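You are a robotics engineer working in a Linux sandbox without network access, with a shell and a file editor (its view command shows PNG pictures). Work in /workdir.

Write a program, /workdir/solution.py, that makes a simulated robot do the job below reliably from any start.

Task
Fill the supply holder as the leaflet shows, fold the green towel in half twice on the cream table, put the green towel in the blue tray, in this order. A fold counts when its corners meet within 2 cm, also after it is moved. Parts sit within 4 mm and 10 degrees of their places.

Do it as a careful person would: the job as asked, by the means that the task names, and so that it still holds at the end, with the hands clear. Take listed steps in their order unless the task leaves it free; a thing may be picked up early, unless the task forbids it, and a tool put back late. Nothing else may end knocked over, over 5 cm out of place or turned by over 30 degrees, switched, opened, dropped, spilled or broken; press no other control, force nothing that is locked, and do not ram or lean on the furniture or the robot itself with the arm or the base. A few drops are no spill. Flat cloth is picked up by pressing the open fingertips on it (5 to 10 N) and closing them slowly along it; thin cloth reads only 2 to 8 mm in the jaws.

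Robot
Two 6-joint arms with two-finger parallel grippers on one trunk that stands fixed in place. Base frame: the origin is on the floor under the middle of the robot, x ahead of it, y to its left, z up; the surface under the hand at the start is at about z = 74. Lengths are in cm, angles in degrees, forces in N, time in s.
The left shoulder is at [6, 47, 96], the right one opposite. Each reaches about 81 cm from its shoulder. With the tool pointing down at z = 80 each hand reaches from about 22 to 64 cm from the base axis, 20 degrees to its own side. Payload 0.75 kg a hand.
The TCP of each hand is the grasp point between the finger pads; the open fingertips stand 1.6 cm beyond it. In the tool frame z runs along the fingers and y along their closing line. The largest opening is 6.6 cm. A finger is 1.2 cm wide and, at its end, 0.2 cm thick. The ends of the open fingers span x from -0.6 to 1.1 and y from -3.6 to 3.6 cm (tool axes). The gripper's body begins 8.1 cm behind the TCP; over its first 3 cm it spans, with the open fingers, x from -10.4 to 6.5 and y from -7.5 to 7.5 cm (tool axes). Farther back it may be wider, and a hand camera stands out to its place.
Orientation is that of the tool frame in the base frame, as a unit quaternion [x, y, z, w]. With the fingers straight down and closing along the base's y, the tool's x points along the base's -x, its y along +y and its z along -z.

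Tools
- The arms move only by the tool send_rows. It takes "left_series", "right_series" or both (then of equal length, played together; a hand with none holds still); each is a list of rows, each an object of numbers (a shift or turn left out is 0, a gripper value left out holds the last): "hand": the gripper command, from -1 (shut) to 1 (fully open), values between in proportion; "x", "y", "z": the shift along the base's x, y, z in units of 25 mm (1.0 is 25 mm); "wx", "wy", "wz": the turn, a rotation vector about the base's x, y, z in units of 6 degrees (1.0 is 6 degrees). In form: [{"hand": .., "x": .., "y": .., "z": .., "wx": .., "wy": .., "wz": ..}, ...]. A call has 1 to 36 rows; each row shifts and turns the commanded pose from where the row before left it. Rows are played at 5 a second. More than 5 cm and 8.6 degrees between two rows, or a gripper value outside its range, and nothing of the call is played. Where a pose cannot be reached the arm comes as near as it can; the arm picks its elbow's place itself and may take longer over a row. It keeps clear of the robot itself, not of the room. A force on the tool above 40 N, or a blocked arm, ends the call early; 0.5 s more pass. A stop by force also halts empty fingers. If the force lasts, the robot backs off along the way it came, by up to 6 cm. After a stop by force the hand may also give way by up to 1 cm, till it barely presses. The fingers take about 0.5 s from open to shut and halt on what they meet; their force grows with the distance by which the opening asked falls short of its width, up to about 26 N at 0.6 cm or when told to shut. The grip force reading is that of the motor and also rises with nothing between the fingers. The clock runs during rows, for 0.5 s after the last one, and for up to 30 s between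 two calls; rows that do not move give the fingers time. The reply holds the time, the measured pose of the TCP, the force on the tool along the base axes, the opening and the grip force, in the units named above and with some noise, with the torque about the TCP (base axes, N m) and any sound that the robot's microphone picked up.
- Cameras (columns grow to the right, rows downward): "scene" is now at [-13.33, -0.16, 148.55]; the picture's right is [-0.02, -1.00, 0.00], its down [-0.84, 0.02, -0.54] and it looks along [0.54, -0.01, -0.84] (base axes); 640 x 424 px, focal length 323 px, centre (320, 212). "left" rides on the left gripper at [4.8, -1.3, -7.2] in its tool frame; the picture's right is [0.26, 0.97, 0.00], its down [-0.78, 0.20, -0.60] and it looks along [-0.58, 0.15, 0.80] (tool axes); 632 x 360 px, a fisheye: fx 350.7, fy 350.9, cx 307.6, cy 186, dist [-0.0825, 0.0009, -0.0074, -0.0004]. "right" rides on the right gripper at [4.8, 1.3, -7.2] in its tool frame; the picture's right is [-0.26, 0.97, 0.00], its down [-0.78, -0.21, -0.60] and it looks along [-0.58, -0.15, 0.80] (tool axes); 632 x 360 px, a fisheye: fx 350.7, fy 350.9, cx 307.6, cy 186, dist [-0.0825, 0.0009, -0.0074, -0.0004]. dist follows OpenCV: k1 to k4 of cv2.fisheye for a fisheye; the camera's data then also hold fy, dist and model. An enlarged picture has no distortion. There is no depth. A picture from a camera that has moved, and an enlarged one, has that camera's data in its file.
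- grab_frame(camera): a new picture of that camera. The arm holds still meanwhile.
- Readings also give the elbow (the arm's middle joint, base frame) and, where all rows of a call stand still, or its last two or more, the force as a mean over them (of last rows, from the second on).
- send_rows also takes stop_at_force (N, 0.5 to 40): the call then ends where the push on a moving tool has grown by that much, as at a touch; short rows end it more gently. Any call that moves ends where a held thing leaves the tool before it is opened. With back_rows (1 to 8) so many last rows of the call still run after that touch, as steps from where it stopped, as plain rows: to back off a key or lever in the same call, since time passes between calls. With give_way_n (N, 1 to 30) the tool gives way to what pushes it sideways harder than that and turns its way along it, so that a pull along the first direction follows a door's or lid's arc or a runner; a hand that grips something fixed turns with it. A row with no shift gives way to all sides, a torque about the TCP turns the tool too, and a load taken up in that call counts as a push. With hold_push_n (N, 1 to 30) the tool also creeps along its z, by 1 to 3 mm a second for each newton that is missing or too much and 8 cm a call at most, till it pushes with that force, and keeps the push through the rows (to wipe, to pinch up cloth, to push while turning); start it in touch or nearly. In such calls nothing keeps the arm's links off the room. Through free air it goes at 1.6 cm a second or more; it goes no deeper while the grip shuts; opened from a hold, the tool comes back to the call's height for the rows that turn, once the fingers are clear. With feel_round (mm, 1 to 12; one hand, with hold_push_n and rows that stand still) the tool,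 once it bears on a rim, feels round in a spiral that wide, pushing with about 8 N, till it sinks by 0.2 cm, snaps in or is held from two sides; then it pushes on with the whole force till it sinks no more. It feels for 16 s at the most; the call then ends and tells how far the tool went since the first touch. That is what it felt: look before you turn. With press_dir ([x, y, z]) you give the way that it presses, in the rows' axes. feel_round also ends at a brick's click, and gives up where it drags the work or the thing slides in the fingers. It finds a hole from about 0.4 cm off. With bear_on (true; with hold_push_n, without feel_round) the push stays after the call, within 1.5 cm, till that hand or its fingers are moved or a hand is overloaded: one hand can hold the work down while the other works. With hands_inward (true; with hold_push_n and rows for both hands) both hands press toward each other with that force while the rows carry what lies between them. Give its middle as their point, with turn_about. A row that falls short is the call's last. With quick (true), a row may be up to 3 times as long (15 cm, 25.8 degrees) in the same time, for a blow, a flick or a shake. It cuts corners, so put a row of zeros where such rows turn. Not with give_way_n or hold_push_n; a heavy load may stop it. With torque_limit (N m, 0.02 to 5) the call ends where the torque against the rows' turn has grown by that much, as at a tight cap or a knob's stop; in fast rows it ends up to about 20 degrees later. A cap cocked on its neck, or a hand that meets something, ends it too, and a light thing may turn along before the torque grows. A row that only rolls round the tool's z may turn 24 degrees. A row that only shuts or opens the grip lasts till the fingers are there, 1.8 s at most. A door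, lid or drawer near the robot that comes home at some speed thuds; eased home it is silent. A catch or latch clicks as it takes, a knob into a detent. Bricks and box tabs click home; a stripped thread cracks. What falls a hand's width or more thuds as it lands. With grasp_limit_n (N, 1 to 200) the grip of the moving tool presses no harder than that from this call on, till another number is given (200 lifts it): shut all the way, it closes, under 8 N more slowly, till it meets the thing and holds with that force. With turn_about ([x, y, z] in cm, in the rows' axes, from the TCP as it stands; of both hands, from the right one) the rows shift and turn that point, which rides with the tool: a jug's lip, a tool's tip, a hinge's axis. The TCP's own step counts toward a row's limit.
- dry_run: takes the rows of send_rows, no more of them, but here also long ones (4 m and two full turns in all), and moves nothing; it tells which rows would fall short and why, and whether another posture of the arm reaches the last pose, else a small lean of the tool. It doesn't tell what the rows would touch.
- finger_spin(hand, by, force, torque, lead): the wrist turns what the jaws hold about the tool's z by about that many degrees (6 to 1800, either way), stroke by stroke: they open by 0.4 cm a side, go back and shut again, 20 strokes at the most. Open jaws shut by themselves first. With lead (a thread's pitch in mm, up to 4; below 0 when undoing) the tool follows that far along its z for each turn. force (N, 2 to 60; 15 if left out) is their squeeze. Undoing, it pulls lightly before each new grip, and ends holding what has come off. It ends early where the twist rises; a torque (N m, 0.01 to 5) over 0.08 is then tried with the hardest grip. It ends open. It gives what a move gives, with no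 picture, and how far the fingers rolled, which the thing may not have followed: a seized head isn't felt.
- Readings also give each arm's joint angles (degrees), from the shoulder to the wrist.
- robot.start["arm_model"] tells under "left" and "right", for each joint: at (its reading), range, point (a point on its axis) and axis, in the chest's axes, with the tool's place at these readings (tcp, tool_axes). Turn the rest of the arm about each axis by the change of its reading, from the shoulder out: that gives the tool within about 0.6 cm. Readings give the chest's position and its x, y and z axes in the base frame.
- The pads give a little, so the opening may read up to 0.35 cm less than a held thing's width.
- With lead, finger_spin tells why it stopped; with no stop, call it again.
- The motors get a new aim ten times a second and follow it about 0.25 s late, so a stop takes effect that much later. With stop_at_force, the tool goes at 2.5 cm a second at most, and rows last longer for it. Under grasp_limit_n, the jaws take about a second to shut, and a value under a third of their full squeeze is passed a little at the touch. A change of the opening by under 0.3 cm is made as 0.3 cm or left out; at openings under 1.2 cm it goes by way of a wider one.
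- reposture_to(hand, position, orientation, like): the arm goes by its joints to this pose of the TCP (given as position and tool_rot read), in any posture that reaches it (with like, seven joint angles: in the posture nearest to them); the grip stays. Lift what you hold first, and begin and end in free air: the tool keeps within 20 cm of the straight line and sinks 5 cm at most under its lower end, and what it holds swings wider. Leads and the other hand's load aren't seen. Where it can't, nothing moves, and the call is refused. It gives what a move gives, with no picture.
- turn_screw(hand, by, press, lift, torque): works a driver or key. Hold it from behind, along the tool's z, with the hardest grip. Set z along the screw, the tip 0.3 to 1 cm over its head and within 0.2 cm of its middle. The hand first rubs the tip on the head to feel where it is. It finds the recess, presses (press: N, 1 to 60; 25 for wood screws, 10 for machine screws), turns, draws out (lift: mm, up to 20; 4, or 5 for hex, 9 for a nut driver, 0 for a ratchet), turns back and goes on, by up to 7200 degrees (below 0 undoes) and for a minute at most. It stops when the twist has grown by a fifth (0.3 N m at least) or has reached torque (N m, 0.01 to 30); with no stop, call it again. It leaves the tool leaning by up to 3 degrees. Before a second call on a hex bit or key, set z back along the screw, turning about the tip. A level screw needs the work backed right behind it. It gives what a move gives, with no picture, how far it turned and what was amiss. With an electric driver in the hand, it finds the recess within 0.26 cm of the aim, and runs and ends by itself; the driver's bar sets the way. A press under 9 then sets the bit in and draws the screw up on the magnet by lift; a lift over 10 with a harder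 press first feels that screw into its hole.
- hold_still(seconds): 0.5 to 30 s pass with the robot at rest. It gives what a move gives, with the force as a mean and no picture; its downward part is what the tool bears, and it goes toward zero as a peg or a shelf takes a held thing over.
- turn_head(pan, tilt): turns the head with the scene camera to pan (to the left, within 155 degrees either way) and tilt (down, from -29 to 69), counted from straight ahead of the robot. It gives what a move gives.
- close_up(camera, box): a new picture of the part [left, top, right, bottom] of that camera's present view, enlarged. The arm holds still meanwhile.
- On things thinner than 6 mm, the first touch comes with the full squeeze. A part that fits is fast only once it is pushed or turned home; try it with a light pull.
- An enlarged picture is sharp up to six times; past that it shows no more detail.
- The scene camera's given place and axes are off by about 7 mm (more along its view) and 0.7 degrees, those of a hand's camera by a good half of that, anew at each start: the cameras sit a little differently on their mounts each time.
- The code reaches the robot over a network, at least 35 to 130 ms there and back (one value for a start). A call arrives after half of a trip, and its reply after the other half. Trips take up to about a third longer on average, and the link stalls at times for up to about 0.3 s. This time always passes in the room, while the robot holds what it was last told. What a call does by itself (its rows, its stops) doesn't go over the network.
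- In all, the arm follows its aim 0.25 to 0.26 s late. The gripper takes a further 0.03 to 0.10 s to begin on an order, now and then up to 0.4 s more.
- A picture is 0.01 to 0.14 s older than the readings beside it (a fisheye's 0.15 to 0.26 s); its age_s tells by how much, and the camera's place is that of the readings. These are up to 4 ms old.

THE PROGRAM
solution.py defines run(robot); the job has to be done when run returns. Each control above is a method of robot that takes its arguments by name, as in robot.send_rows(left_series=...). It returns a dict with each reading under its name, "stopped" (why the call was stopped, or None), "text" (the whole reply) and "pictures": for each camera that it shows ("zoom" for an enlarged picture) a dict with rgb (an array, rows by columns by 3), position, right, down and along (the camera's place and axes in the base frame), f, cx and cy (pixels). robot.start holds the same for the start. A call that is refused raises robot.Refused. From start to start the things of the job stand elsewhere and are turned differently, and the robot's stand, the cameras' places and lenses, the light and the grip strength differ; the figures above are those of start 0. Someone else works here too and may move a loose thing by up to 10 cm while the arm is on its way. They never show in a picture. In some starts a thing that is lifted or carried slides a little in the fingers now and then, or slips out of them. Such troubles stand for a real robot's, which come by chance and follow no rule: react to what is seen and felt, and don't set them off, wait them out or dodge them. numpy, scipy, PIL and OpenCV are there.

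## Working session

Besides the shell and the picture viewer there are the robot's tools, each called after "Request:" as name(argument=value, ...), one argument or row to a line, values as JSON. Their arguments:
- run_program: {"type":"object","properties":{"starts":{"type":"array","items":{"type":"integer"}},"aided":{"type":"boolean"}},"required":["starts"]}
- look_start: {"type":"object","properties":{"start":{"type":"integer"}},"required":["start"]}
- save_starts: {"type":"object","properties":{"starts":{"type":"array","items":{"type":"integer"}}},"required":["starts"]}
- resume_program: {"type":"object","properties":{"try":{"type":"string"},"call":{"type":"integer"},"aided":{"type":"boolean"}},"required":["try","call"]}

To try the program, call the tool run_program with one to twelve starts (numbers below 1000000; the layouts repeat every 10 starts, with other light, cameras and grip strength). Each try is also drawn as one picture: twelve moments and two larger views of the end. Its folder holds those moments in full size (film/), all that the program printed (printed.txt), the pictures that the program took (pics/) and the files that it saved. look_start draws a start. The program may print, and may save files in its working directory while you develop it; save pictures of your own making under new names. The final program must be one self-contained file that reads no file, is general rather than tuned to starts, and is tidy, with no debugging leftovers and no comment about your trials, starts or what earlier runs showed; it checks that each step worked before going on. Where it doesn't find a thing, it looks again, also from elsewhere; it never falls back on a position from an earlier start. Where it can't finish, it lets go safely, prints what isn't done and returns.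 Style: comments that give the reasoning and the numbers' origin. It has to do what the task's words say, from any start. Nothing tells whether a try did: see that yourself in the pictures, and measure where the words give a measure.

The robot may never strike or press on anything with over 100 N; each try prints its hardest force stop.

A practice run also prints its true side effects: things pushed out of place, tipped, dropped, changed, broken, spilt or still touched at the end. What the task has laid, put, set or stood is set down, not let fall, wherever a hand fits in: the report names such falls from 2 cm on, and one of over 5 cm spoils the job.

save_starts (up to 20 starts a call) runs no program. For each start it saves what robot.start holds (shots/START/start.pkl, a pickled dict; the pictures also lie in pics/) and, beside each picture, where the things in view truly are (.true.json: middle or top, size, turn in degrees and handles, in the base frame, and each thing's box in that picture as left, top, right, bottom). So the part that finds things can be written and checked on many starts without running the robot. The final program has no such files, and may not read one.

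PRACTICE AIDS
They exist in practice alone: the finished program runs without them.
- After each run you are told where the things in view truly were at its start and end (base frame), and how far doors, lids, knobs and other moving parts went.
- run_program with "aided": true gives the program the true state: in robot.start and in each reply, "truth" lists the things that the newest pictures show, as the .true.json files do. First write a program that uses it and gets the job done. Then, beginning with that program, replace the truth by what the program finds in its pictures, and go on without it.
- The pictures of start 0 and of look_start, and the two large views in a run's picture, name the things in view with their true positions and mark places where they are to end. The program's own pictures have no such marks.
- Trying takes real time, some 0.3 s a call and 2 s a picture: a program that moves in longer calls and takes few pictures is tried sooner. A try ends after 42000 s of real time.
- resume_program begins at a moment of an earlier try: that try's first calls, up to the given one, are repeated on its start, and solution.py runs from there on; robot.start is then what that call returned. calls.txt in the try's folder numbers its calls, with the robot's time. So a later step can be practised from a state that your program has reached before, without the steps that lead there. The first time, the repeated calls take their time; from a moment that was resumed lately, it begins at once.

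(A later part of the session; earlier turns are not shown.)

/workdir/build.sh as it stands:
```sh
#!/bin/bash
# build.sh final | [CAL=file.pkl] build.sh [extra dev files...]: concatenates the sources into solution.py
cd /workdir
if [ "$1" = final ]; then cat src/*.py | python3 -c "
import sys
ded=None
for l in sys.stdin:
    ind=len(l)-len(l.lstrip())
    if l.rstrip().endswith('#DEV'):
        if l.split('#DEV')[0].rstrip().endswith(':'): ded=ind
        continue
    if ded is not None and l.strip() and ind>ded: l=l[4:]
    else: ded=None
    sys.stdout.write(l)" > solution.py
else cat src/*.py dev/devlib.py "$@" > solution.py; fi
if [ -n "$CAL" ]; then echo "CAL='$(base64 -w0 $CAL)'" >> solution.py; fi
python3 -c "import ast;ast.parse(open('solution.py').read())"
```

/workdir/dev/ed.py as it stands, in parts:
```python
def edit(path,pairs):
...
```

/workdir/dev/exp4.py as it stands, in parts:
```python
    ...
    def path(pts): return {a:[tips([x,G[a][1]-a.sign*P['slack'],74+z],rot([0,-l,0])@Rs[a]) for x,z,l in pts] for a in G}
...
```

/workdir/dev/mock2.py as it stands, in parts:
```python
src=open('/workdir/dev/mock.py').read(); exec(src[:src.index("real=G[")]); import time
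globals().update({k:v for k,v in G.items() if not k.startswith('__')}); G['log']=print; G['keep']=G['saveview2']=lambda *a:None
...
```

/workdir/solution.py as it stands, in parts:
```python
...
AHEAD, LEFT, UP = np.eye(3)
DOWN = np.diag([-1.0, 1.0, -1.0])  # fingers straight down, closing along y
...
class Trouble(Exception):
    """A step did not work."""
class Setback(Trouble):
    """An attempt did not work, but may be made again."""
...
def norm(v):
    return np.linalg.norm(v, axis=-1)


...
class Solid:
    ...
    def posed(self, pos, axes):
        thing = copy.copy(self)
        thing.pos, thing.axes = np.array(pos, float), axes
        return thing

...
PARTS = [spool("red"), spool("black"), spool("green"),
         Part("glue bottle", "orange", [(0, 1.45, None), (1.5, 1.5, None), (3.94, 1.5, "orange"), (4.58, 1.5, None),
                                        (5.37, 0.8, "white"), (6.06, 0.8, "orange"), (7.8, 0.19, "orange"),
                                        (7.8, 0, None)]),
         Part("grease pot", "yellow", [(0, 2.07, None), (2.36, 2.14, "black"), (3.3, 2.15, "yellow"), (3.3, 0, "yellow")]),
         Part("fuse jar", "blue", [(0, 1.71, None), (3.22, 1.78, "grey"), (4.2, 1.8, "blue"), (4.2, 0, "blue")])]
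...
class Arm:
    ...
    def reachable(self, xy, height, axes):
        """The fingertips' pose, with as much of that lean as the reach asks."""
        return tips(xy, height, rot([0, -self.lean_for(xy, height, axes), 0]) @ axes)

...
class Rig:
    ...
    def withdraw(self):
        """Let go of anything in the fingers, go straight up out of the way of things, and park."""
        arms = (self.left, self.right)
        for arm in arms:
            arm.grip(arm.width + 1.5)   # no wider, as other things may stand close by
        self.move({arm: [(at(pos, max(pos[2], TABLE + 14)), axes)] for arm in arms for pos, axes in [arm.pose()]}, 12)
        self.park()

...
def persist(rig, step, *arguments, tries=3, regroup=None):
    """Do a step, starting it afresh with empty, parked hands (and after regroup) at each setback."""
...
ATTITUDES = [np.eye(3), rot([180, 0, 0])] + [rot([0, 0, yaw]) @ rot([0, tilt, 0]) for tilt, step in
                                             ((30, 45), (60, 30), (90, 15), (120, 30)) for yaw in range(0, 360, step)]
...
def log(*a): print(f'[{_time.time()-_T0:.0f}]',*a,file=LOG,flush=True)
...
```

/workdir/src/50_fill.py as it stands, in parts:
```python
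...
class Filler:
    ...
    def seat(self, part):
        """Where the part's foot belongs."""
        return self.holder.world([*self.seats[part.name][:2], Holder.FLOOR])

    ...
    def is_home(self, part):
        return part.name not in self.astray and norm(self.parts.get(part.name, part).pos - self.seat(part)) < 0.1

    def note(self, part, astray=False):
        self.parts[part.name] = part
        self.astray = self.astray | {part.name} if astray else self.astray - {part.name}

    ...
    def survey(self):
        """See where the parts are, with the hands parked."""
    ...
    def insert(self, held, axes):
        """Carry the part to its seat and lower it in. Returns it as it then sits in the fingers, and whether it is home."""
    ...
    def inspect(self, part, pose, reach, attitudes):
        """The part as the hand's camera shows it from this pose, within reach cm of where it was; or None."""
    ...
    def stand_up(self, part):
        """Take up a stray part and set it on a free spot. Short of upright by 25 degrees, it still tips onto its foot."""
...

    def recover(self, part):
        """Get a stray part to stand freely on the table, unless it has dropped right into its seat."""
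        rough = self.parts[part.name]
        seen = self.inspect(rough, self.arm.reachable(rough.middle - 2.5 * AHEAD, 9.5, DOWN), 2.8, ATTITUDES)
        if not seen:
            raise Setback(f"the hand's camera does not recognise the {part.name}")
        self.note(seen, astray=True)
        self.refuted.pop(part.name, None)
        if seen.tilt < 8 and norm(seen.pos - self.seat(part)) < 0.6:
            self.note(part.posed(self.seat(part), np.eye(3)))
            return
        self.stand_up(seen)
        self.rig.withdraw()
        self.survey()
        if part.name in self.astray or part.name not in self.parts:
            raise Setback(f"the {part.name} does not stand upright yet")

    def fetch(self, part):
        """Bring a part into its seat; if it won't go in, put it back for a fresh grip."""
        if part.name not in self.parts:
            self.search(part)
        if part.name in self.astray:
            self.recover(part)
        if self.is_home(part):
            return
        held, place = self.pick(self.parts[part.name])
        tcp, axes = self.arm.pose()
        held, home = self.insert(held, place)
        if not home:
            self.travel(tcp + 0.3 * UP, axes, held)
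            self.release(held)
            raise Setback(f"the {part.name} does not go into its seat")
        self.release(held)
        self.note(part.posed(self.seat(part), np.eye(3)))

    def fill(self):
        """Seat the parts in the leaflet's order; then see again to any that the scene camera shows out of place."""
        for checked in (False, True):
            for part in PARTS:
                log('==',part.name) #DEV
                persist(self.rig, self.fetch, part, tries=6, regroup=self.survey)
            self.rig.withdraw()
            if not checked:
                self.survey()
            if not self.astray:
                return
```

```bash
cd /workdir && cat > /tmp/e14.py <<'E'
import sys; sys.path.insert(0,'/workdir/dev')
from ed import edit
edit('/workdir/src/50_fill.py',[
(('    def recover(','    def fetch('),'''    def recover(self, part):
        """Get a stray part to stand freely on the table, unless both cameras agree that it is in its seat."""
        rough = self.parts[part.name]
        seen = self.inspect(rough, self.arm.reachable(rough.middle - 2.5 * AHEAD, 9.5, DOWN), 2.8, ATTITUDES)
        if not seen:
            raise Setback(f"the hand's camera does not recognise the {part.name}")
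        self.refuted.pop(part.name, None)
        if seen.tilt < 8 and norm(seen.pos - self.seat(part)) < 0.6:   # from above, a tilt hardly shows
            self.note(part.posed(self.seat(part), np.eye(3)))
            self.rig.withdraw()
            self.survey()
            if self.is_home(part):
                return
        self.note(seen, astray=True)
        self.stand_up(seen)
        self.rig.withdraw()
        self.survey()
        if part.name in self.astray or part.name not in self.parts:
            raise Setback(f"the {part.name} does not stand upright yet")

'''),
(('        for checked in (False, True):',None),'''        for attempt in range(3):
            for part in PARTS:
                log('==',part.name) #DEV
                persist(self.rig, self.fetch, part, tries=6, regroup=self.survey)
            self.rig.withdraw()
            if attempt == 0:
                self.survey()
            if not self.astray:
                return
        raise Trouble("the parts do not stay in their seats")
'''),
])
E
python3 /tmp/e14.py && ./build.sh dev/exp58.py && python3 dev/mock.py | tail -1 && ./build.sh final && wc solution.py && awk 'length>125{print FILENAME": "FNR": "length}' solution.py | wc -l; cat dev/lint.py; sed -n 1,12p solution.py; sed -n '/^def row/,/^def greenness/p' solution.py
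```

```text
mock ok, calls 155
  1967  13572 105184 solution.py
11
import pickle,os,numpy as np
src=open('/workdir/solution.py').read(); os.makedirs('/tmp/mock',exist_ok=True); os.chdir('/tmp/mock')
import ast,builtins
# crude undefined-name check
t=ast.parse(src); names={n.id for n in ast.walk(t) if isinstance(n,ast.Name) and isinstance(n.ctx,ast.Load)}
defs={n.id for n in ast.walk(t) if isinstance(n,ast.Name) and not isinstance(n.ctx,ast.Load)}|{n.name for n in ast.walk(t) if isinstance(n,(ast.FunctionDef,ast.ClassDef))}|{n.arg for n in ast.walk(t) if isinstance(n,ast.arg)}|{(a.asname or a.name).split('.')[0] for n in ast.walk(t) if isinstance(n,(ast.Import,ast.ImportFrom)) for a in n.names}|{n.name for n in ast.walk(t) if isinstance(n,ast.ExceptHandler)}
print('undefined',names-defs-set(dir(builtins)))
attrs={n.attr for n in ast.walk(t) if isinstance(n,ast.Attribute)}
print('unused',[n.name for n in ast.walk(t) if isinstance(n,(ast.FunctionDef,ast.ClassDef)) and n.name not in names|attrs and not n.name.startswith('__')])
selfattrs={n.attr for n in ast.walk(t) if isinstance(n,ast.Attribute) and isinstance(n.value,ast.Name) and n.value.id=='self' and isinstance(n.ctx,ast.Load)}
stored={n.attr for n in ast.walk(t) if isinstance(n,ast.Attribute) and not isinstance(n.ctx,ast.Load)}
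print('self?',selfattrs-stored-defs)
import copy
import itertools

import cv2
import numpy as np
from scipy.optimize import least_squares, linear_sum_assignment
from scipy.spatial.transform import Rotation

TABLE = 74.0                       # height of the table top (task text)
AHEAD, LEFT, UP = np.eye(3)
DOWN = np.diag([-1.0, 1.0, -1.0])  # fingers straight down, closing along y
TIP = 1.6                          # open fingertips beyond the TCP (task text)
def row(step):
    """A row of send_rows from a turn in degrees and a shift in cm."""
    return dict(zip(("wx", "wy", "wz", "x", "y", "z"), (np.asarray(step, float) / np.repeat([6, 2.5], 3)).tolist()))


SCENE_PIVOT = np.array([50.0, 0.0, TABLE])


class Rig:
    """The robot with its latest readings."""

    def __init__(self, robot):
        self.robot, self.state = robot, dict(robot.start)
        self.left, self.right = Arm(self, "left"), Arm(self, "right")
        self.frame = None                 # the scene camera's whole view, for aiming its enlargements
        self.scene_error = np.zeros(6)    # its true less its given place: turn about SCENE_PIVOT, shift

    def call(self, name, **arguments):
        reply = getattr(self.robot, name)(**arguments)
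        self.state.update(reply)
        return reply

    def move(self, paths, speed=15.0, opening=None, **options):
        """Lead one or both tools through lists of true poses, at speed cm/s. Returns why it stopped, or None."""
        steps = {arm: [] for arm in paths}
        for legs in zip(*(arm.legs(poses) for arm, poses in paths.items())):
            # Five rows a second; 3.4 cm and 6 degrees a row leave room for the play under the rows' limit.
            count = int(np.ceil(max(max(norm(leg[3:]) * 5 / min(speed, 17), norm(leg[:3]) / 6, 2) for leg in legs)))
            for arm, leg in zip(paths, legs):
                steps[arm] += [leg / count] * count
        series = {arm: arm.rows(steps[arm]) for arm in paths}
        for rows in series.values():
            if opening is not None:
                rows[0]["hand"] = hand_value(opening)
        total = len(next(iter(series.values())))
        for first in range(0, total, 36):
            part = {f"{arm.side}_series": rows[first:first + 36] for arm, rows in series.items()}
            stopped = self.call("send_rows", **part, **options)["stopped"]
            if stopped:
                return stopped
        return None

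    def park(self):
        """Both hands up and to the sides, where they hide nothing from the scene camera."""
        self.move({arm: [([25, arm.sign * 50, 108], DOWN)] for arm in (self.left, self.right)}, speed=20)

    def withdraw(self):
        """Let go of anything in the fingers, go straight up out of the way of things, and park."""
        arms = (self.left, self.right)
        for arm in arms:
            arm.grip(arm.width + 1.5)   # no wider, as other things may stand close by
        self.move({arm: [(at(pos, max(pos[2], TABLE + 14)), axes)] for arm in arms for pos, axes in [arm.pose()]}, 12)
        self.park()

    def aim_head(self, pan, tilt):
        self.call("turn_head", pan=pan, tilt=tilt)
        self.call("hold_still", seconds=0.5)
        self.frame = View(self.call("grab_frame", camera="scene")["pictures"]["scene"])

    def zoom(self, points, margin=4):
        """An enlarged scene picture that shows these points."""
        frame = self.frame.moved(self.scene_error, SCENE_PIVOT)
        uv = frame.project(np.asarray(points, float).reshape(-1, 3))
        low = np.clip(uv.min(0) - margin, 0, frame.size - 20)
        high = np.clip(uv.max(0) + margin, low + 19, frame.size - 1)
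        reply = self.call("close_up", camera="scene", box=[int(v) for v in np.r_[low, high]])
        return View(reply["pictures"]["zoom"]).moved(self.scene_error, SCENE_PIVOT)


def persist(rig, step, *arguments, tries=3, regroup=None):
    """Do a step, starting it afresh with empty, parked hands (and after regroup) at each setback."""
    for _ in range(tries):
        try:
            return step(*arguments)
        except Setback as setback:
            reason = str(setback)
            print(f"Setback: {reason}.")
            rig.withdraw()
            if regroup:
                regroup()
    raise Trouble(reason)

# ---------------------------------------------------------------- where the hands truly are

def greenness(rgb):
```

```bash
cd /workdir && sed -n '/---- folding/,$p' solution.py | head -420
```

```text
# ---------------------------------------------------------------- folding the towel

# Above the usual 5 to 10 N: some of the push is lost to the joints' friction, and both fingers have to bear.
PRESS = 16
PINCH = 4.5   # opening for the first crease: wider, the fingers gather a lopsided double pleat; narrower, they slip
EMPTY = 0.12  # shut jaws that read less hold nothing: thin cloth reads 0.2 cm or more (task text)


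def leaning(degrees):
    """The turn that leans a hand to the left."""
    return rot([-degrees, 0, 0])


SLANTED = leaning(20) @ DOWN   # the left hand leans away from the right one when both work on the towel


class Folder:
    """Folds the towel and takes it to the tray.

    The cloth is stiff and slippery: held by its corners it curls. So the first fold is made by lifting the
    towel along the crease, and the second by carrying one end of the taut strip over to the other.
    """

    def __init__(self, rig, table_edge, tray):
        self.rig, self.arms = rig, (rig.left, rig.right)
        self.near = max(table_edge + 2.0, 32.0)   # the folded towel's near side: close to the robot, for its reach
        # Its middle after the first fold, so that a finger fits between its right end and the tray.
        self.middle = np.clip(tray.pos[1] + Tray.HALF[1] + 5 + TOWEL_SIZE[1] / 2, 0, 4)

    def carry(self, paths, speed=12):
        """Move with cloth in the fingers. A move stops when the cloth settles flatter in them, so go on from there."""
        for _ in range(4):
            arm, poses = next(iter(paths.items()))
            points = [arm.pose()[0]] + [pos for pos, _ in poses]
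            stopped = self.rig.move(paths, speed)
            here = arm.pose()[0]
            if not stopped and norm(here - points[-1]) < 2.5:
                return
            leg = np.argmin([norm(here - a) + norm(b - here) - norm(b - a) for a, b in zip(points, points[1:])])
            leg = min(leg + (not stopped), len(poses) - 1)   # no stop: that pose was out of reach
            paths = {arm: poses[leg:] for arm, poses in paths.items()}

    def press(self, arms, rows=({},) * 6, **options):
        """Play rows for one or both hands while their fingertips bear on what is under them."""
        series = {f"{arm.side}_series": list(rows) for arm in arms}
        return self.rig.call("send_rows", **series, press_dir=[0, 0, -1], **{"hold_push_n": PRESS, **options})["stopped"]

    def touch_down(self, goals, opening, **options):
        """Set the fingertips of one or both hands down at these (point, tool axes) and keep them pressed."""
        for height, speed in ((2.2, 8), (1.1, 5)):
            self.rig.move({arm: [tips(point, height, axes)] for arm, (point, axes) in goals.items()}, speed, opening)
            opening = None
        self.press(goals, bear_on=True, **options)

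    def level(self, arms):
        """Half a degree of tilt leaves one finger in the air; giving way to the torque brings both to bear."""
        self.press(arms, bear_on=True, give_way_n=3)

    def close(self, arms, opening, steps=np.zeros((11, 6)), **options):
        """Shut the pressed fingers slowly, while the hand makes these steps (turn, shift)."""
        rest = list(zip(np.linspace(opening, 0, 12)[1:], steps))
        shift = np.sum(steps, axis=0)[3:]
        goal, way = arms[0].read_pose()[0] + shift, np.r_[0, 0, 0, unit(shift)]
        # The call ends early whenever the pleat gives, as if something had left the fingers: go on from there.
        while rest and self.press(arms, [{"hand": hand_value(w), **row(step)} for w, step in rest] + [{}],
                                  grasp_limit_n=200, **options):
            rest = [(w, step) for w, step in rest[1:] if w < max(arm.width for arm in arms) - 0.1]
            lost = (goal - arms[0].read_pose()[0]) @ way[3:] - sum(step @ way for _, step in rest)   # a stop unwinds the arm
            rest[:2] = [(w, step + np.clip(lost / 2, 0, 1) * way) for w, step in rest[:2]]
        self.rig.call("send_rows", **{f"{arm.side}_series": [{"hand": -1}] for arm in arms})
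        self.check_held(arms)

    @staticmethod
    def check_held(arms):
        if min(arm.width for arm in arms) < EMPTY:
            raise Setback("the towel is not in the fingers")

    def sweep(self, seen, edge, inward, axes, pin, opening, thickness, wind):
        """Gather all layers at an edge: the outer finger slides on the bare table and pushes them against the
        inner one, which stands still on them, pin cm from the edge. Pinched from above, only the top layer would come."""
        arm, across = self.rig.right, np.cross(inward, UP)
        tilts = np.minimum(np.degrees(np.arctan2(thickness, np.linspace(opening, 0, 12))), 8)
        point, tilted = edge + inward * (pin - opening / 2), rot(across * tilts[0]) @ axes
        arm.go(tips(point, 5.5, tilted), speed=17, opening=opening)
        check_unmoved(self.rig, seen.view, seen.outline, "green", "towel")
        self.touch_down({arm: (point, tilted)}, opening)
        self.level([arm])
        # The soft arm has to be wound up against the outer finger's friction, and tilted to keep that finger down.
        early = wind * (np.arange(11) < 3) / 3
        self.close([arm], opening, [np.r_[across * tilt, inward * (shift - TIP * np.radians(tilt))]
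                                    for tilt, shift in zip(np.diff(tilts) + 2 * early, opening / 22 + early)])

    def let_out(self, way):
        """Undo a sweep: the inner finger pins the layers, so that none slips back while the hem unrolls."""
        arm = self.rig.right
        self.press([arm], [{}] * 6, hold_push_n=6, bear_on=True)
        self.press([arm], [{"hand": hand_value(w), **row(np.r_[0, 0, 0, 0.5 * way])} for w in np.linspace(1.2, 6.4, 6)] + [{}] * 2,
                   hold_push_n=6, bear_on=True)   # the hand moves as fast as that finger opens the other way
        tcp, axes = arm.pose()
        arm.go((tcp + 7 * UP, axes), (tcp + 14 * UP, axes), speed=15)

    def look(self, low, high):
        """What shows of the towel between these two corners on the table."""
        box = block(at(low, TABLE), at(high, TABLE + 3))
        return Towel(self.rig.zoom(box), box)

    def find(self, size, what):
        """The towel, which should now be about this long along x and y."""
        towel = look_for(self.rig, find_towel, "the towel")
        if np.abs(towel.size - size).max() > 3.5:
            raise Trouble(f"the towel does not lie {what}: it measures {towel.size[0]:.0f} by {towel.size[1]:.0f} cm")
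        return towel

    def pinch(self):
        """Pinch the flat towel on its long middle line, 3 cm from each end. Returns both (point, tool axes)."""
        right, towel = self.rig.right, self.find(TOWEL_SIZE, "flat")
        first_sighting(right, towel)
        for y in (-3, -15):   # the right arm's postures in the two later grasps
            xy = (max(self.near + 6, towel.middle[0] - 8), towel.middle[1] + y)
            right.go(right.reachable(xy, 14, DOWN), right.reachable(xy, 9, DOWN), speed=17)
            sight_towel(right, towel)
        ends = (towel.corners[0] + towel.corners[3]) / 2, (towel.corners[1] + towel.corners[2]) / 2
        along, goals = unit(ends[0] - ends[1]), {}
        ahead = np.cross(along, UP)
        for arm, end in zip(self.arms, ends):
            middle = np.mean([towel.edge(end - arm.sign * 2.7 * along, way) for way in (ahead, -ahead)], axis=0)
            # Pressed down, the soft arm creeps 0.45 cm forward; the half degree takes the excess load off the nearer finger.
            goals[arm] = middle - (0.1 + 0.1 * arm.sign) * ahead, rot(0.5 * along) @ tool(heading(along) - 90 - arm.sign * 90)
        self.rig.move({arm: [tips(point, 14, axes), tips(point, 7, axes)] for arm, (point, axes) in goals.items()}, 17, PINCH)
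        for arm in self.arms:
            sight_towel(arm, towel)
        self.rig.move({arm: [tips(point, 5, axes)] for arm, (point, axes) in goals.items()}, 17)
        self.touch_down(goals, PINCH)
        self.level(self.arms)
        self.close(self.arms, PINCH)
        return goals

    def first_fold(self):
        """Lift the towel by its middle line till the halves hang together, and lay them down away from the robot."""
        goals = self.pinch()
        half = norm(self.arms[0].pose()[0] - self.arms[1].pose()[0]) / 2 + 0.1

        def over(arm, x, z, lean):   # x from the crease's place
            return arm.reachable((self.near + 14 + x, self.middle + arm.sign * half), z, rot([0, lean, 0]) @ tool(-arm.sign * 90))

        lay = [(-21, 17, 0), (-21, 14.5, 0), (-12.3, 10.3, 6), (-7.3, 5, 12)]
        self.carry({arm: [tips(point, 6, axes), tips(point, 17, axes)] for arm, (point, axes) in goals.items()})
        self.check_held(self.arms)
        self.carry({arm: [over(arm, *p) for p in lay] for arm in self.arms})
        self.carry({arm: [over(arm, -3.3, 2.5, 14), over(arm, -1.3, 1.8, 14)] for arm in self.arms})
        self.rig.call("send_rows", **{f"{arm.side}_series": [{"hand": hand_value(2.5)}, {}] for arm in self.arms})
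        self.rig.move({arm: [over(arm, 2.7, 2.5, 10), over(arm, 2.7, 10, 0)] for arm in self.arms}, 14)
        self.retire()

    def retire(self):
        """Park both hands by way of the table's near side, well clear of the holder."""
        self.rig.move({arm: [arm.ready] for arm in self.arms}, 17)
        self.rig.park()

    def smooth_crease(self):
        """The first crease stands as a stiff tube, which would buckle aside in the second fold: press it flatter."""
        strip = self.find(TOWEL_SIZE / [2, 1], "folded once")
        ahead, left = strip.axes.T[:2]
        self.rig.move({arm: [arm.ready] for arm in self.arms}, 17, FULL)
        for offsets in ((14, -5), (9.5, -9.5), (5, -14)):
            spots = [strip.edge(strip.middle + y * left, -ahead, 3) + 13.2 * ahead for y in offsets]
            goals = {arm: (spot, arm.reachable(spot, 2, tool(heading(ahead)))[1]) for arm, spot in zip(self.arms, spots)}
            above = {arm: [tips(spot, 5, axes)] for arm, (spot, axes) in goals.items()}
            self.rig.move(above, 17)
            self.touch_down(goals, None, hold_push_n=12)
            self.rig.move(above, 12)
        self.retire()

    def raise_end(self, strip):
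        """Take the strip's right end and draw it up till the left end lies in front of the robot, where the
        right hand reaches it. Returns the strip's x and the hand's axes."""
        guide, arm = self.arms
        ahead, left = strip.axes.T[:2]
        # The strip is 13.8 cm wide. Held in its middle, the end stays flat; held off it, the longer side droops.
        end = strip.edge(strip.edge(strip.corners[1] + 5 * ahead + 4 * left, -ahead) + 6.9 * ahead, -left)
        # A left fingertip rides on the other end, or its two layers would shift on each other as they are dragged.
        spot = strip.edge(strip.edge(strip.corners[0] + 5 * ahead - 4 * left, -ahead) + 6 * ahead, left) - 4 * left
        x = (spot[0] + 0.9 + end[0]) / 2
        # The lean that the far end of the fold needs is kept from the start, so that the held end stays level.
        back = rot([0, -arm.lean_for((x, 0.5), 0.5, DOWN), 0])
        pin = 5.05   # with less the lower layer slips out; with more the strip creases lengthwise
        self.rig.move({hand: [hand.ready] for hand in self.arms}, 17)
        self.sweep(strip, end, left, back @ tool(heading(ahead)), pin, opening=6.0, thickness=0.11, wind=0.15)
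        guide.go(tips(spot, 12, SLANTED), tips(spot, 5, SLANTED), speed=17, opening=0)
        self.touch_down({guide: (spot, SLANTED)}, None, hold_push_n=6)
        height, length = guide.fingertips()[2] - TABLE, spot[1] - end[1] - 5.3
        # The guide's y, the held end's height, the length that the hanging curve takes up, and the hand's lean.
        path = ((12.5, 7, 3.5, -10), (3.5, 13, 5.8, -20), (-4, 17, 7.6, -15))
        self.carry({arm: [arm.reachable((x, y - length + less), z, leaning(lean) @ back @ DOWN) for y, z, less, lean in path],
                    guide: [tips((x - 0.9, y), height, SLANTED) for y, *_ in path]}, speed=9)
        guide.go(tips((x, -4), 5, SLANTED), tips((x - 3, 10), 14, SLANTED), guide.ready, speed=17)
        self.check_held([arm])
        return x, back @ DOWN

    def second_fold(self):
        """Raise the strip's right end, carry it over to the left end as that is seen to lie, and lay it on it."""
        arm = self.rig.right
        x, axes = self.raise_end(self.find(TOWEL_SIZE / [2, 1], "folded once"))
        region = (x - 13, -8), (x + 12, 8)
        tail = self.look(*region)
        side = [tail.edge(tail.corners[0] + 5 * AHEAD - back * LEFT, -AHEAD, 0.5) for back in (1.5, 7)]
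        turn = np.clip(heading(side[0] - side[1]) - 91, -12, 12)   # the towel's own edge runs a degree askew
        ahead, left = rot([0, 0, turn]).T[:2]
        # The held end lands 0.6 cm beyond the hand's line, and more the more the drag has turned the tail.
        end = tail.edge(side[0] + (6.3 - 0.03 * turn) * ahead, left)

        def over(short, z, lean):
            return arm.reachable(end - short * left, z, rot([0, 0, turn]) @ leaning(lean) @ axes)

        self.carry({arm: [over(19.3, 17, 0), over(12.3, 11, 10), over(6.9, 5.5, 10)]})   # an arc that keeps the strip just slack
        self.carry({arm: [over(3.7, 1.5, -2)]}, speed=8)   # the gathered hem unrolls over these last centimetres
        self.let_out(left)
        arm.go(over(22, 14, 0), speed=17, opening=0)
        point = at(self.look(*region).corners[0] + 1.3 * ahead - 1.8 * left, TABLE)
        self.pat(point, DOWN, 7 * left)
        self.rig.park()

    def pat(self, point, axes, stroke):
        """A grip leaves the layers' ends bent up: brush over them with this stroke and press them flat at the point."""
        arm, floor = self.rig.right, point[2] - TABLE
        arm.go(*(tips(point - stroke, floor + z, axes) for z in (9, 4)), speed=17, opening=0)
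        arm.go(tips(point - stroke, floor + 2.3, axes), tips(point, floor + 1.4, axes), speed=5)
        self.press([arm], hold_push_n=6, bear_on=True)
        arm.go(tips(point, floor + 9, axes), speed=12)

    def slide(self, spot, shift, axes, turn=0.0):
        """Shift and turn the folded towel under the open right hand. Pressed together, its layers move as one."""
        arm, floor = self.rig.right, spot[2] - TABLE
        arm.go(tips(spot, floor + 3.2, axes), speed=8)
        arm.go(tips(spot, floor + 1.6, axes), speed=5)
        self.press([arm], hold_push_n=8, bear_on=True)
        self.press([arm], hold_push_n=8, bear_on=True, give_way_n=3)
        rows = int(norm(shift) / 0.6) + 3
        step = np.r_[0, 0, turn, shift + 0.6 * unit(shift)] / rows   # the soft arm trails by 0.6 cm
        self.press([arm], [row(step)] * rows + [{}], hold_push_n=8, bear_on=True)
        tcp, axes = arm.pose()
        arm.go((tcp + 8 * UP, axes), ([32, -44, 98], DOWN), speed=17)

    def line_up(self, tray):
        """Slide the folded towel beside the tray and square to it."""
        arm, pack = self.rig.right, self.find(TOWEL_SIZE / 2, "folded twice")
        ahead, left = pack.axes.T[:2]
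        # 4.5 cm of bare table are left between them for the fingers, and for lifting the end over the wall.
        goal = tray.world([np.clip(tray.local(pack.middle)[0], -3.5, 3), Tray.HALF[1] + 4.5 + TOWEL_SIZE[1] / 4, 0]) + 2.5 * tray.axes[:, 1]
        spot = at(pack.middle + 2.5 * left, TABLE)   # clear of the second crease, which stands 2 cm high
        axes = arm.reachable(np.maximum(spot, goal), 0, tool(heading(ahead)))[1]
        arm.go(arm.ready, tips(spot, 7, axes), speed=17, opening=FULL)
        check_unmoved(self.rig, pack.view, pack.outline, "green", "towel")
        self.slide(spot, at(goal - spot, 0), axes, heading(tray.axes[:, 0]) - heading(ahead))

    def sight_tray(self, tray):
        """Learn the right arm's error over the tray."""
        arm, square = self.rig.right, tool(heading(tray.axes[:, 0]))
        high, low = (arm.reachable(tray.world([-3, -4, 0]), z, square) for z in (15, 8))
        for pose in (high, low):
            arm.go(pose, speed=17)
            sight_thing(arm, arm.look(), tray, 1.2)
        arm.go(high, ([32, -42, 98], DOWN), speed=17)

    def draw_in(self, tray):
        """Draw the folded towel over the tray's left wall by its closed end, so that nothing grips its corners."""
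        (guide, arm), pack = self.arms, self.find(TOWEL_SIZE / 2, "folded twice")
        ahead, left = pack.axes.T[:2]
        # Gathering the closed end would draw the top layer back, were its corner not held down meanwhile.
        spot = pack.corners[0] + 1.8 * ahead - 2.2 * left
        slanted = guide.reachable(spot, 0, SLANTED)[1]
        guide.go(guide.ready, tips(spot, 12, slanted), tips(spot - left, 5, slanted), speed=17, opening=0)
        self.touch_down({guide: (spot, slanted)}, None, hold_push_n=8)
        end, pin = pack.edge(pack.middle + 0.3 * ahead, -left), 4.6
        along, start = tray.local(end + pin * left)[:2]
        # The way in the tray's axes: y, height and lean. Leaning towards the corners, the hand pays out the top
        # layer, which the wall takes up; leaning the other way at the end, it stands the crease against the far wall.
        lift = [(start, 3, 15), (start - 1, 5.5, 29), (start - 3, 8, 43), (10, 8, 48)]
        drag, lay = [(5, 6.5, 48), (-8.3, 6, 48)], [(-9, 5.5, 10), (-9.8, 4.8, -25)]
        square = tool(heading(tray.axes[:, 0]))

        def over(y, z, lean):
            return tips(tray.world([along, y, 0]), z, leaning(lean) @ rot([0, -back, 0]) @ square)

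        for back in range(0, 30, 2):   # the same lean for reach throughout keeps the held end level
            if all(arm.reaches(*over(*point)) for point in lift):
                break
        self.sweep(pack, end, left, rot([0, -back, 0]) @ tool(heading(ahead)), pin, opening=5.3, thickness=0.5, wind=0.2)
        along = tray.local(arm.fingertips())[0]
        # A thick bunch draws the top layer back when it is lifted: grip higher, till the jaws hold just one pleat.
        arm.go(over(start - 0.2, 1.6, 8), speed=5)
        for _ in range(4):
            if arm.width < 0.45:
                break
            arm.grip(1.7)
            arm.go(over(start - 0.6, max(arm.fingertips()[2] - TABLE + 0.5, 2.3), 8), speed=5)
            arm.grip(0)
        self.check_held([arm])
        guide.go(tips(spot, 5, slanted), tips(spot + 10 * LEFT, 14, slanted), guide.ready, speed=17)
        self.carry({arm: [over(*point) for point in lift]}, speed=8)
        self.check_held([arm])
        self.carry({arm: [over(*point) for point in drag]}, speed=10)
        self.carry({arm: [over(*point) for point in lay]}, speed=6)
        arm.grip(2.5)
        arm.go(over(-13, 11, -25), ([32, -50, 100], DOWN), speed=14, opening=FULL)

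    def settle(self, tray):
        """Slide the towel till its corners lie 1 cm from the tray's left wall, and pat the top one down."""
        arm, square = self.rig.right, tool(heading(tray.axes[:, 0]))
        ahead, left = tray.axes.T[:2]
        pack = look_for(self.rig, find_towel, "the towel")
        outline = tray.local(pack.outline)
        end = outline[:, 1].max()
        shift = np.clip(Tray.HALF[1] - Tray.WALL - 1 - end, -6, 6)
        if abs(shift) > 0.6:   # the open hand has to stay 7 cm from that wall
            spot = tray.world([outline[outline[:, 1] > end - 7, 0].min() + 6, min(end - 6, 2.7), Tray.FLOOR])
            axes = arm.reachable(spot + (abs(shift) + 1) * left, 0, square)[1]
            arm.go(tips(spot, 10, axes), speed=17)
            self.slide(spot, shift * left, axes)
            pack = look_for(self.rig, find_towel, "the towel")
        point = at(pack.corners[0] + 1.5 * ahead - 2.3 * left, TABLE + Tray.FLOOR)
        if np.all(np.abs(tray.local(point)[:2]) < Tray.HALF - 2.3):   # never pat down on a wall
            self.pat(point, arm.reachable(point, 1, square)[1], 1.5 * left)
        self.rig.park()

    def transfer(self):
        """Put the folded towel in the tray, and see that it lies there."""
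        overview = self.rig.zoom(OVERVIEW)
        tray = look_for(self.rig, find_tray, "the tray", overview).levelled()
        rim = tray.world(block(at(-Tray.HALF, 0), at(Tray.HALF + [3, 0], 0)))   # its far wall hides 3 cm of table
        self.line_up(tray)
        self.sight_tray(tray)
        check_unmoved(self.rig, overview, rim, "blue", "tray")
        self.draw_in(tray)
        self.settle(tray)

    def check_stowed(self):
        """The crease may stand 2.5 cm over the tray's wall, so the outlines are compared as the camera sees them."""
        tray = look_for(self.rig, find_tray, "the tray").levelled()
        towel = look_for(self.rig, find_towel, "the towel")
        room = tray.world(block(at(-Tray.HALF - 0.5, 0), at(Tray.HALF + 0.5, Tray.HEIGHT + 2.5)))
        hull = cv2.convexHull(towel.view.project(room).astype(np.float32))
        inside = [cv2.pointPolygonTest(hull, uv, False) >= 0 for uv in towel.view.project(towel.outline).tolist()]
        if np.mean(inside) < 0.95:
            raise Trouble("the towel does not lie within the tray")

# ---------------------------------------------------------------- the job

def survey(rig):
    """Clear the view, correct the scene camera, and find what stays put: holder, leaflet and table edge."""
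    rig.park()
    rig.aim_head(*HEAD_VIEWS[0])
    overview = rig.zoom(OVERVIEW)
    holder, tray = look_for(rig, find_holder, "the holder", overview), look_for(rig, find_tray, "the tray", overview)
    holder = level_scene(rig, holder, tray, overview.pos)[0]
    overview = overview.moved(rig.scene_error, SCENE_PIVOT)
    seats, leaflet = look_for(rig, find_leaflet, "the leaflet", overview)
    table_edge = look_for(rig, find_table_edge, "the table's edge", overview)
    return Filler(rig, holder, leaflet, seats, table_edge), Folder(rig, table_edge, tray)


def run(robot):
    rig = Rig(robot)
    to_do = ["fill the holder", "fold the towel once", "fold it again", "put it in the tray"]
    try:
        filler, folder = survey(rig)
        persist(rig, filler.calibrate)
        filler.fill()
        to_do.pop(0)
        persist(rig, folder.first_fold)
        to_do.pop(0)
        folder.smooth_crease()
        persist(rig, folder.second_fold)
        to_do.pop(0)
        persist(rig, folder.transfer)
        folder.check_stowed()
        print("All done.")
    except (Trouble, robot.Refused) as trouble:
        rig.withdraw()
        print(f"Stopped: {trouble}. Not done: {'; '.join(to_do)}.")
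```

```bash
cd /workdir && grep -n '.\{121,\}' solution.py | awk '{print length($0)": "$0}' | cut -c1-190 | sort -rn | head -40
```

```text
145: 1836:        goal = tray.world([np.clip(tray.local(pack.middle)[0], -3.5, 3), Tray.HALF[1] + 4.5 + TOWEL_SIZE[1] / 4, 0]) + 2.5 * tray.axes[:, 1]
138: 1512:        seen = locate_fallen(view, part, part.middle + cube(reach, 9), self.others(part) + [self.holder], mask, 0.6, 0.12, attitudes)
136: 1684:        self.press([arm], [{"hand": hand_value(w), **row(np.r_[0, 0, 0, 0.5 * way])} for w in np.linspace(1.2, 6.4, 6)] + [{}] * 2,
136: 1149:        odds = np.interp(fit.tilt, [5, 20, 70, 85, 95, 110, 165, 175], [1.25, 0.75, 0.75, 1, 1, 0.75, 0.75, 1])   # leaning is rare
135: 1731:            return arm.reachable((self.near + 14 + x, self.middle + arm.sign * half), z, rot([0, lean, 0]) @ tool(-arm.sign * 90))
134: 1802:        self.carry({arm: [over(19.3, 17, 0), over(12.3, 11, 10), over(6.9, 5.5, 10)]})   # an arc that keeps the strip just slack
133: 1499:            for axes, merit in ((tool(yaw, lean), 3 if left < 28 else 0), (laid, 1.5 * (abs(away) if held.is_spool else away))):
132: 985:    top = cv2.morphologyEx((plan.draw(overview, colour_map(overview, "cream")) > 0.5).astype(np.uint8), cv2.MORPH_OPEN, disc(1))
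131: 1781:        self.carry({arm: [arm.reachable((x, y - length + less), z, leaning(lean) @ back @ DOWN) for y, z, less, lean in path],
131: 1716:        self.rig.move({arm: [tips(point, 14, axes), tips(point, 7, axes)] for arm, (point, axes) in goals.items()}, 17, PINCH)
131: 1715:            goals[arm] = middle - (0.1 + 0.1 * arm.sign) * ahead, rot(0.5 * along) @ tool(heading(along) - 90 - arm.sign * 90)
130: 1714:            # Pressed down, the soft arm creeps 0.45 cm forward; the half degree takes the excess load off the nearer finger.
130: 1655:            lost = (goal - arms[0].read_pose()[0]) @ way[3:] - sum(step @ way for _, step in rest)   # a stop unwinds the arm
130: 1291:                choices.append([(min(self.clearance(pose, hand_points(opening), obstacles), 1.0) - 0.004 * abs(yaw), pose[1])
129: 388:    beyond = ((unit(view.pos - halo) * outward).sum(2) < 0) * view.inside(uv) * (1 if mask is None else 1 - sample(mask, uv))
129: 363:    view.maps = {name: np.maximum(colour_map(view, name), colour_map(view, f"shaded {name}")) for name in ("white", "black")}
129: 1406:        """Carry the part to its seat and lower it in. Returns it as it then sits in the fingers, and whether it is home."""
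128: 506:    solid = [np.stack(np.meshgrid(*(np.linspace(a, b, int((b - a) / 1.5) + 2) for a, b in zip(*box))), -1) for box in boxes]
128: 505:    boxes = [([-2, -7.6, -9.8], [2, 7.6, -7.3]), ([2, -2.3, -9.4], [6.4, 2.3, -7.0]), ([-12, -2.3, -13.8], [-7, 2.3, -9.4])]
128: 1477:        for yaw, lean, back, shallow in itertools.product(range(-120, 121, 10), range(-40, 51, 10), (0, 15, 30), (0, 0.8)):
127: 403:    ended = np.interp(step, [0.25, 0.6], [0, 1]) * np.maximum(1 - sample(colour_map(view, part.colour), outer), step > 0.6)
127: 271:         Part("grease pot", "yellow", [(0, 2.07, None), (2.36, 2.14, "black"), (3.3, 2.15, "yellow"), (3.3, 0, "yellow")]),
127: 1667:        inner one, which stands still on them, pin cm from the edge. Pinched from above, only the top layer would come."""
127: 1516:        """Take up a stray part and set it on a free spot. Short of upright by 25 degrees, it still tips onto its foot."""
127: 1311:        stopped = self.arm.go((at(now, max(height, now[2])), now_axes), (at(pos, max(height, pos[2])), axes), (pos, axes),
127: 1147:        change, share = align(view, guess, [10, 10, 10, 0.5, 0.5, depth], reaches, guess.middle, others=others, mask=mask)
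126: 465:            step = np.linalg.solve((slopes.T * weights) @ slopes + prior, (slopes.T * weights) @ offsets - prior @ change)
126: 1875:        self.sweep(pack, end, left, rot([0, -back, 0]) @ tool(heading(ahead)), pin, opening=5.3, thickness=0.5, wind=0.2)
126: 1754:            goals = {arm: (spot, arm.reachable(spot, 2, tool(heading(ahead)))[1]) for arm, spot in zip(self.arms, spots)}
126: 1633:        return self.rig.call("send_rows", **series, press_dir=[0, 0, -1], **{"hold_push_n": PRESS, **options})["stopped"]
125: 998:    to_picture = cv2.getPerspectiveTransform(np.float32([[0, half], [0, -half], [depth, -half], [depth, half]]), corners)
125: 628:        return next((lean for lean in range(0, 30, 2) if self.reaches(*tips(xy, height, rot([0, -lean, 0]) @ axes))), 30)
125: 511:    """Tool axes: fingers down, the hand leaning back towards the robot by lean, all turned about the vertical by yaw."""
125: 461:        slopes = np.column_stack([((view.project(points + 0.01 * m) - uv) * normals).sum(1) * 100 for m in moves])[found]
125: 333:    """Exposure and colour cast differ between pictures; the bare table is the commonest bright, pale, yellowish tint."""
125: 317:        return np.vstack([line(at(a, z), at(b, z), 0.5) for a, b in zip(corners, corners[1:]) for z in (0, self.HEIGHT)])
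```

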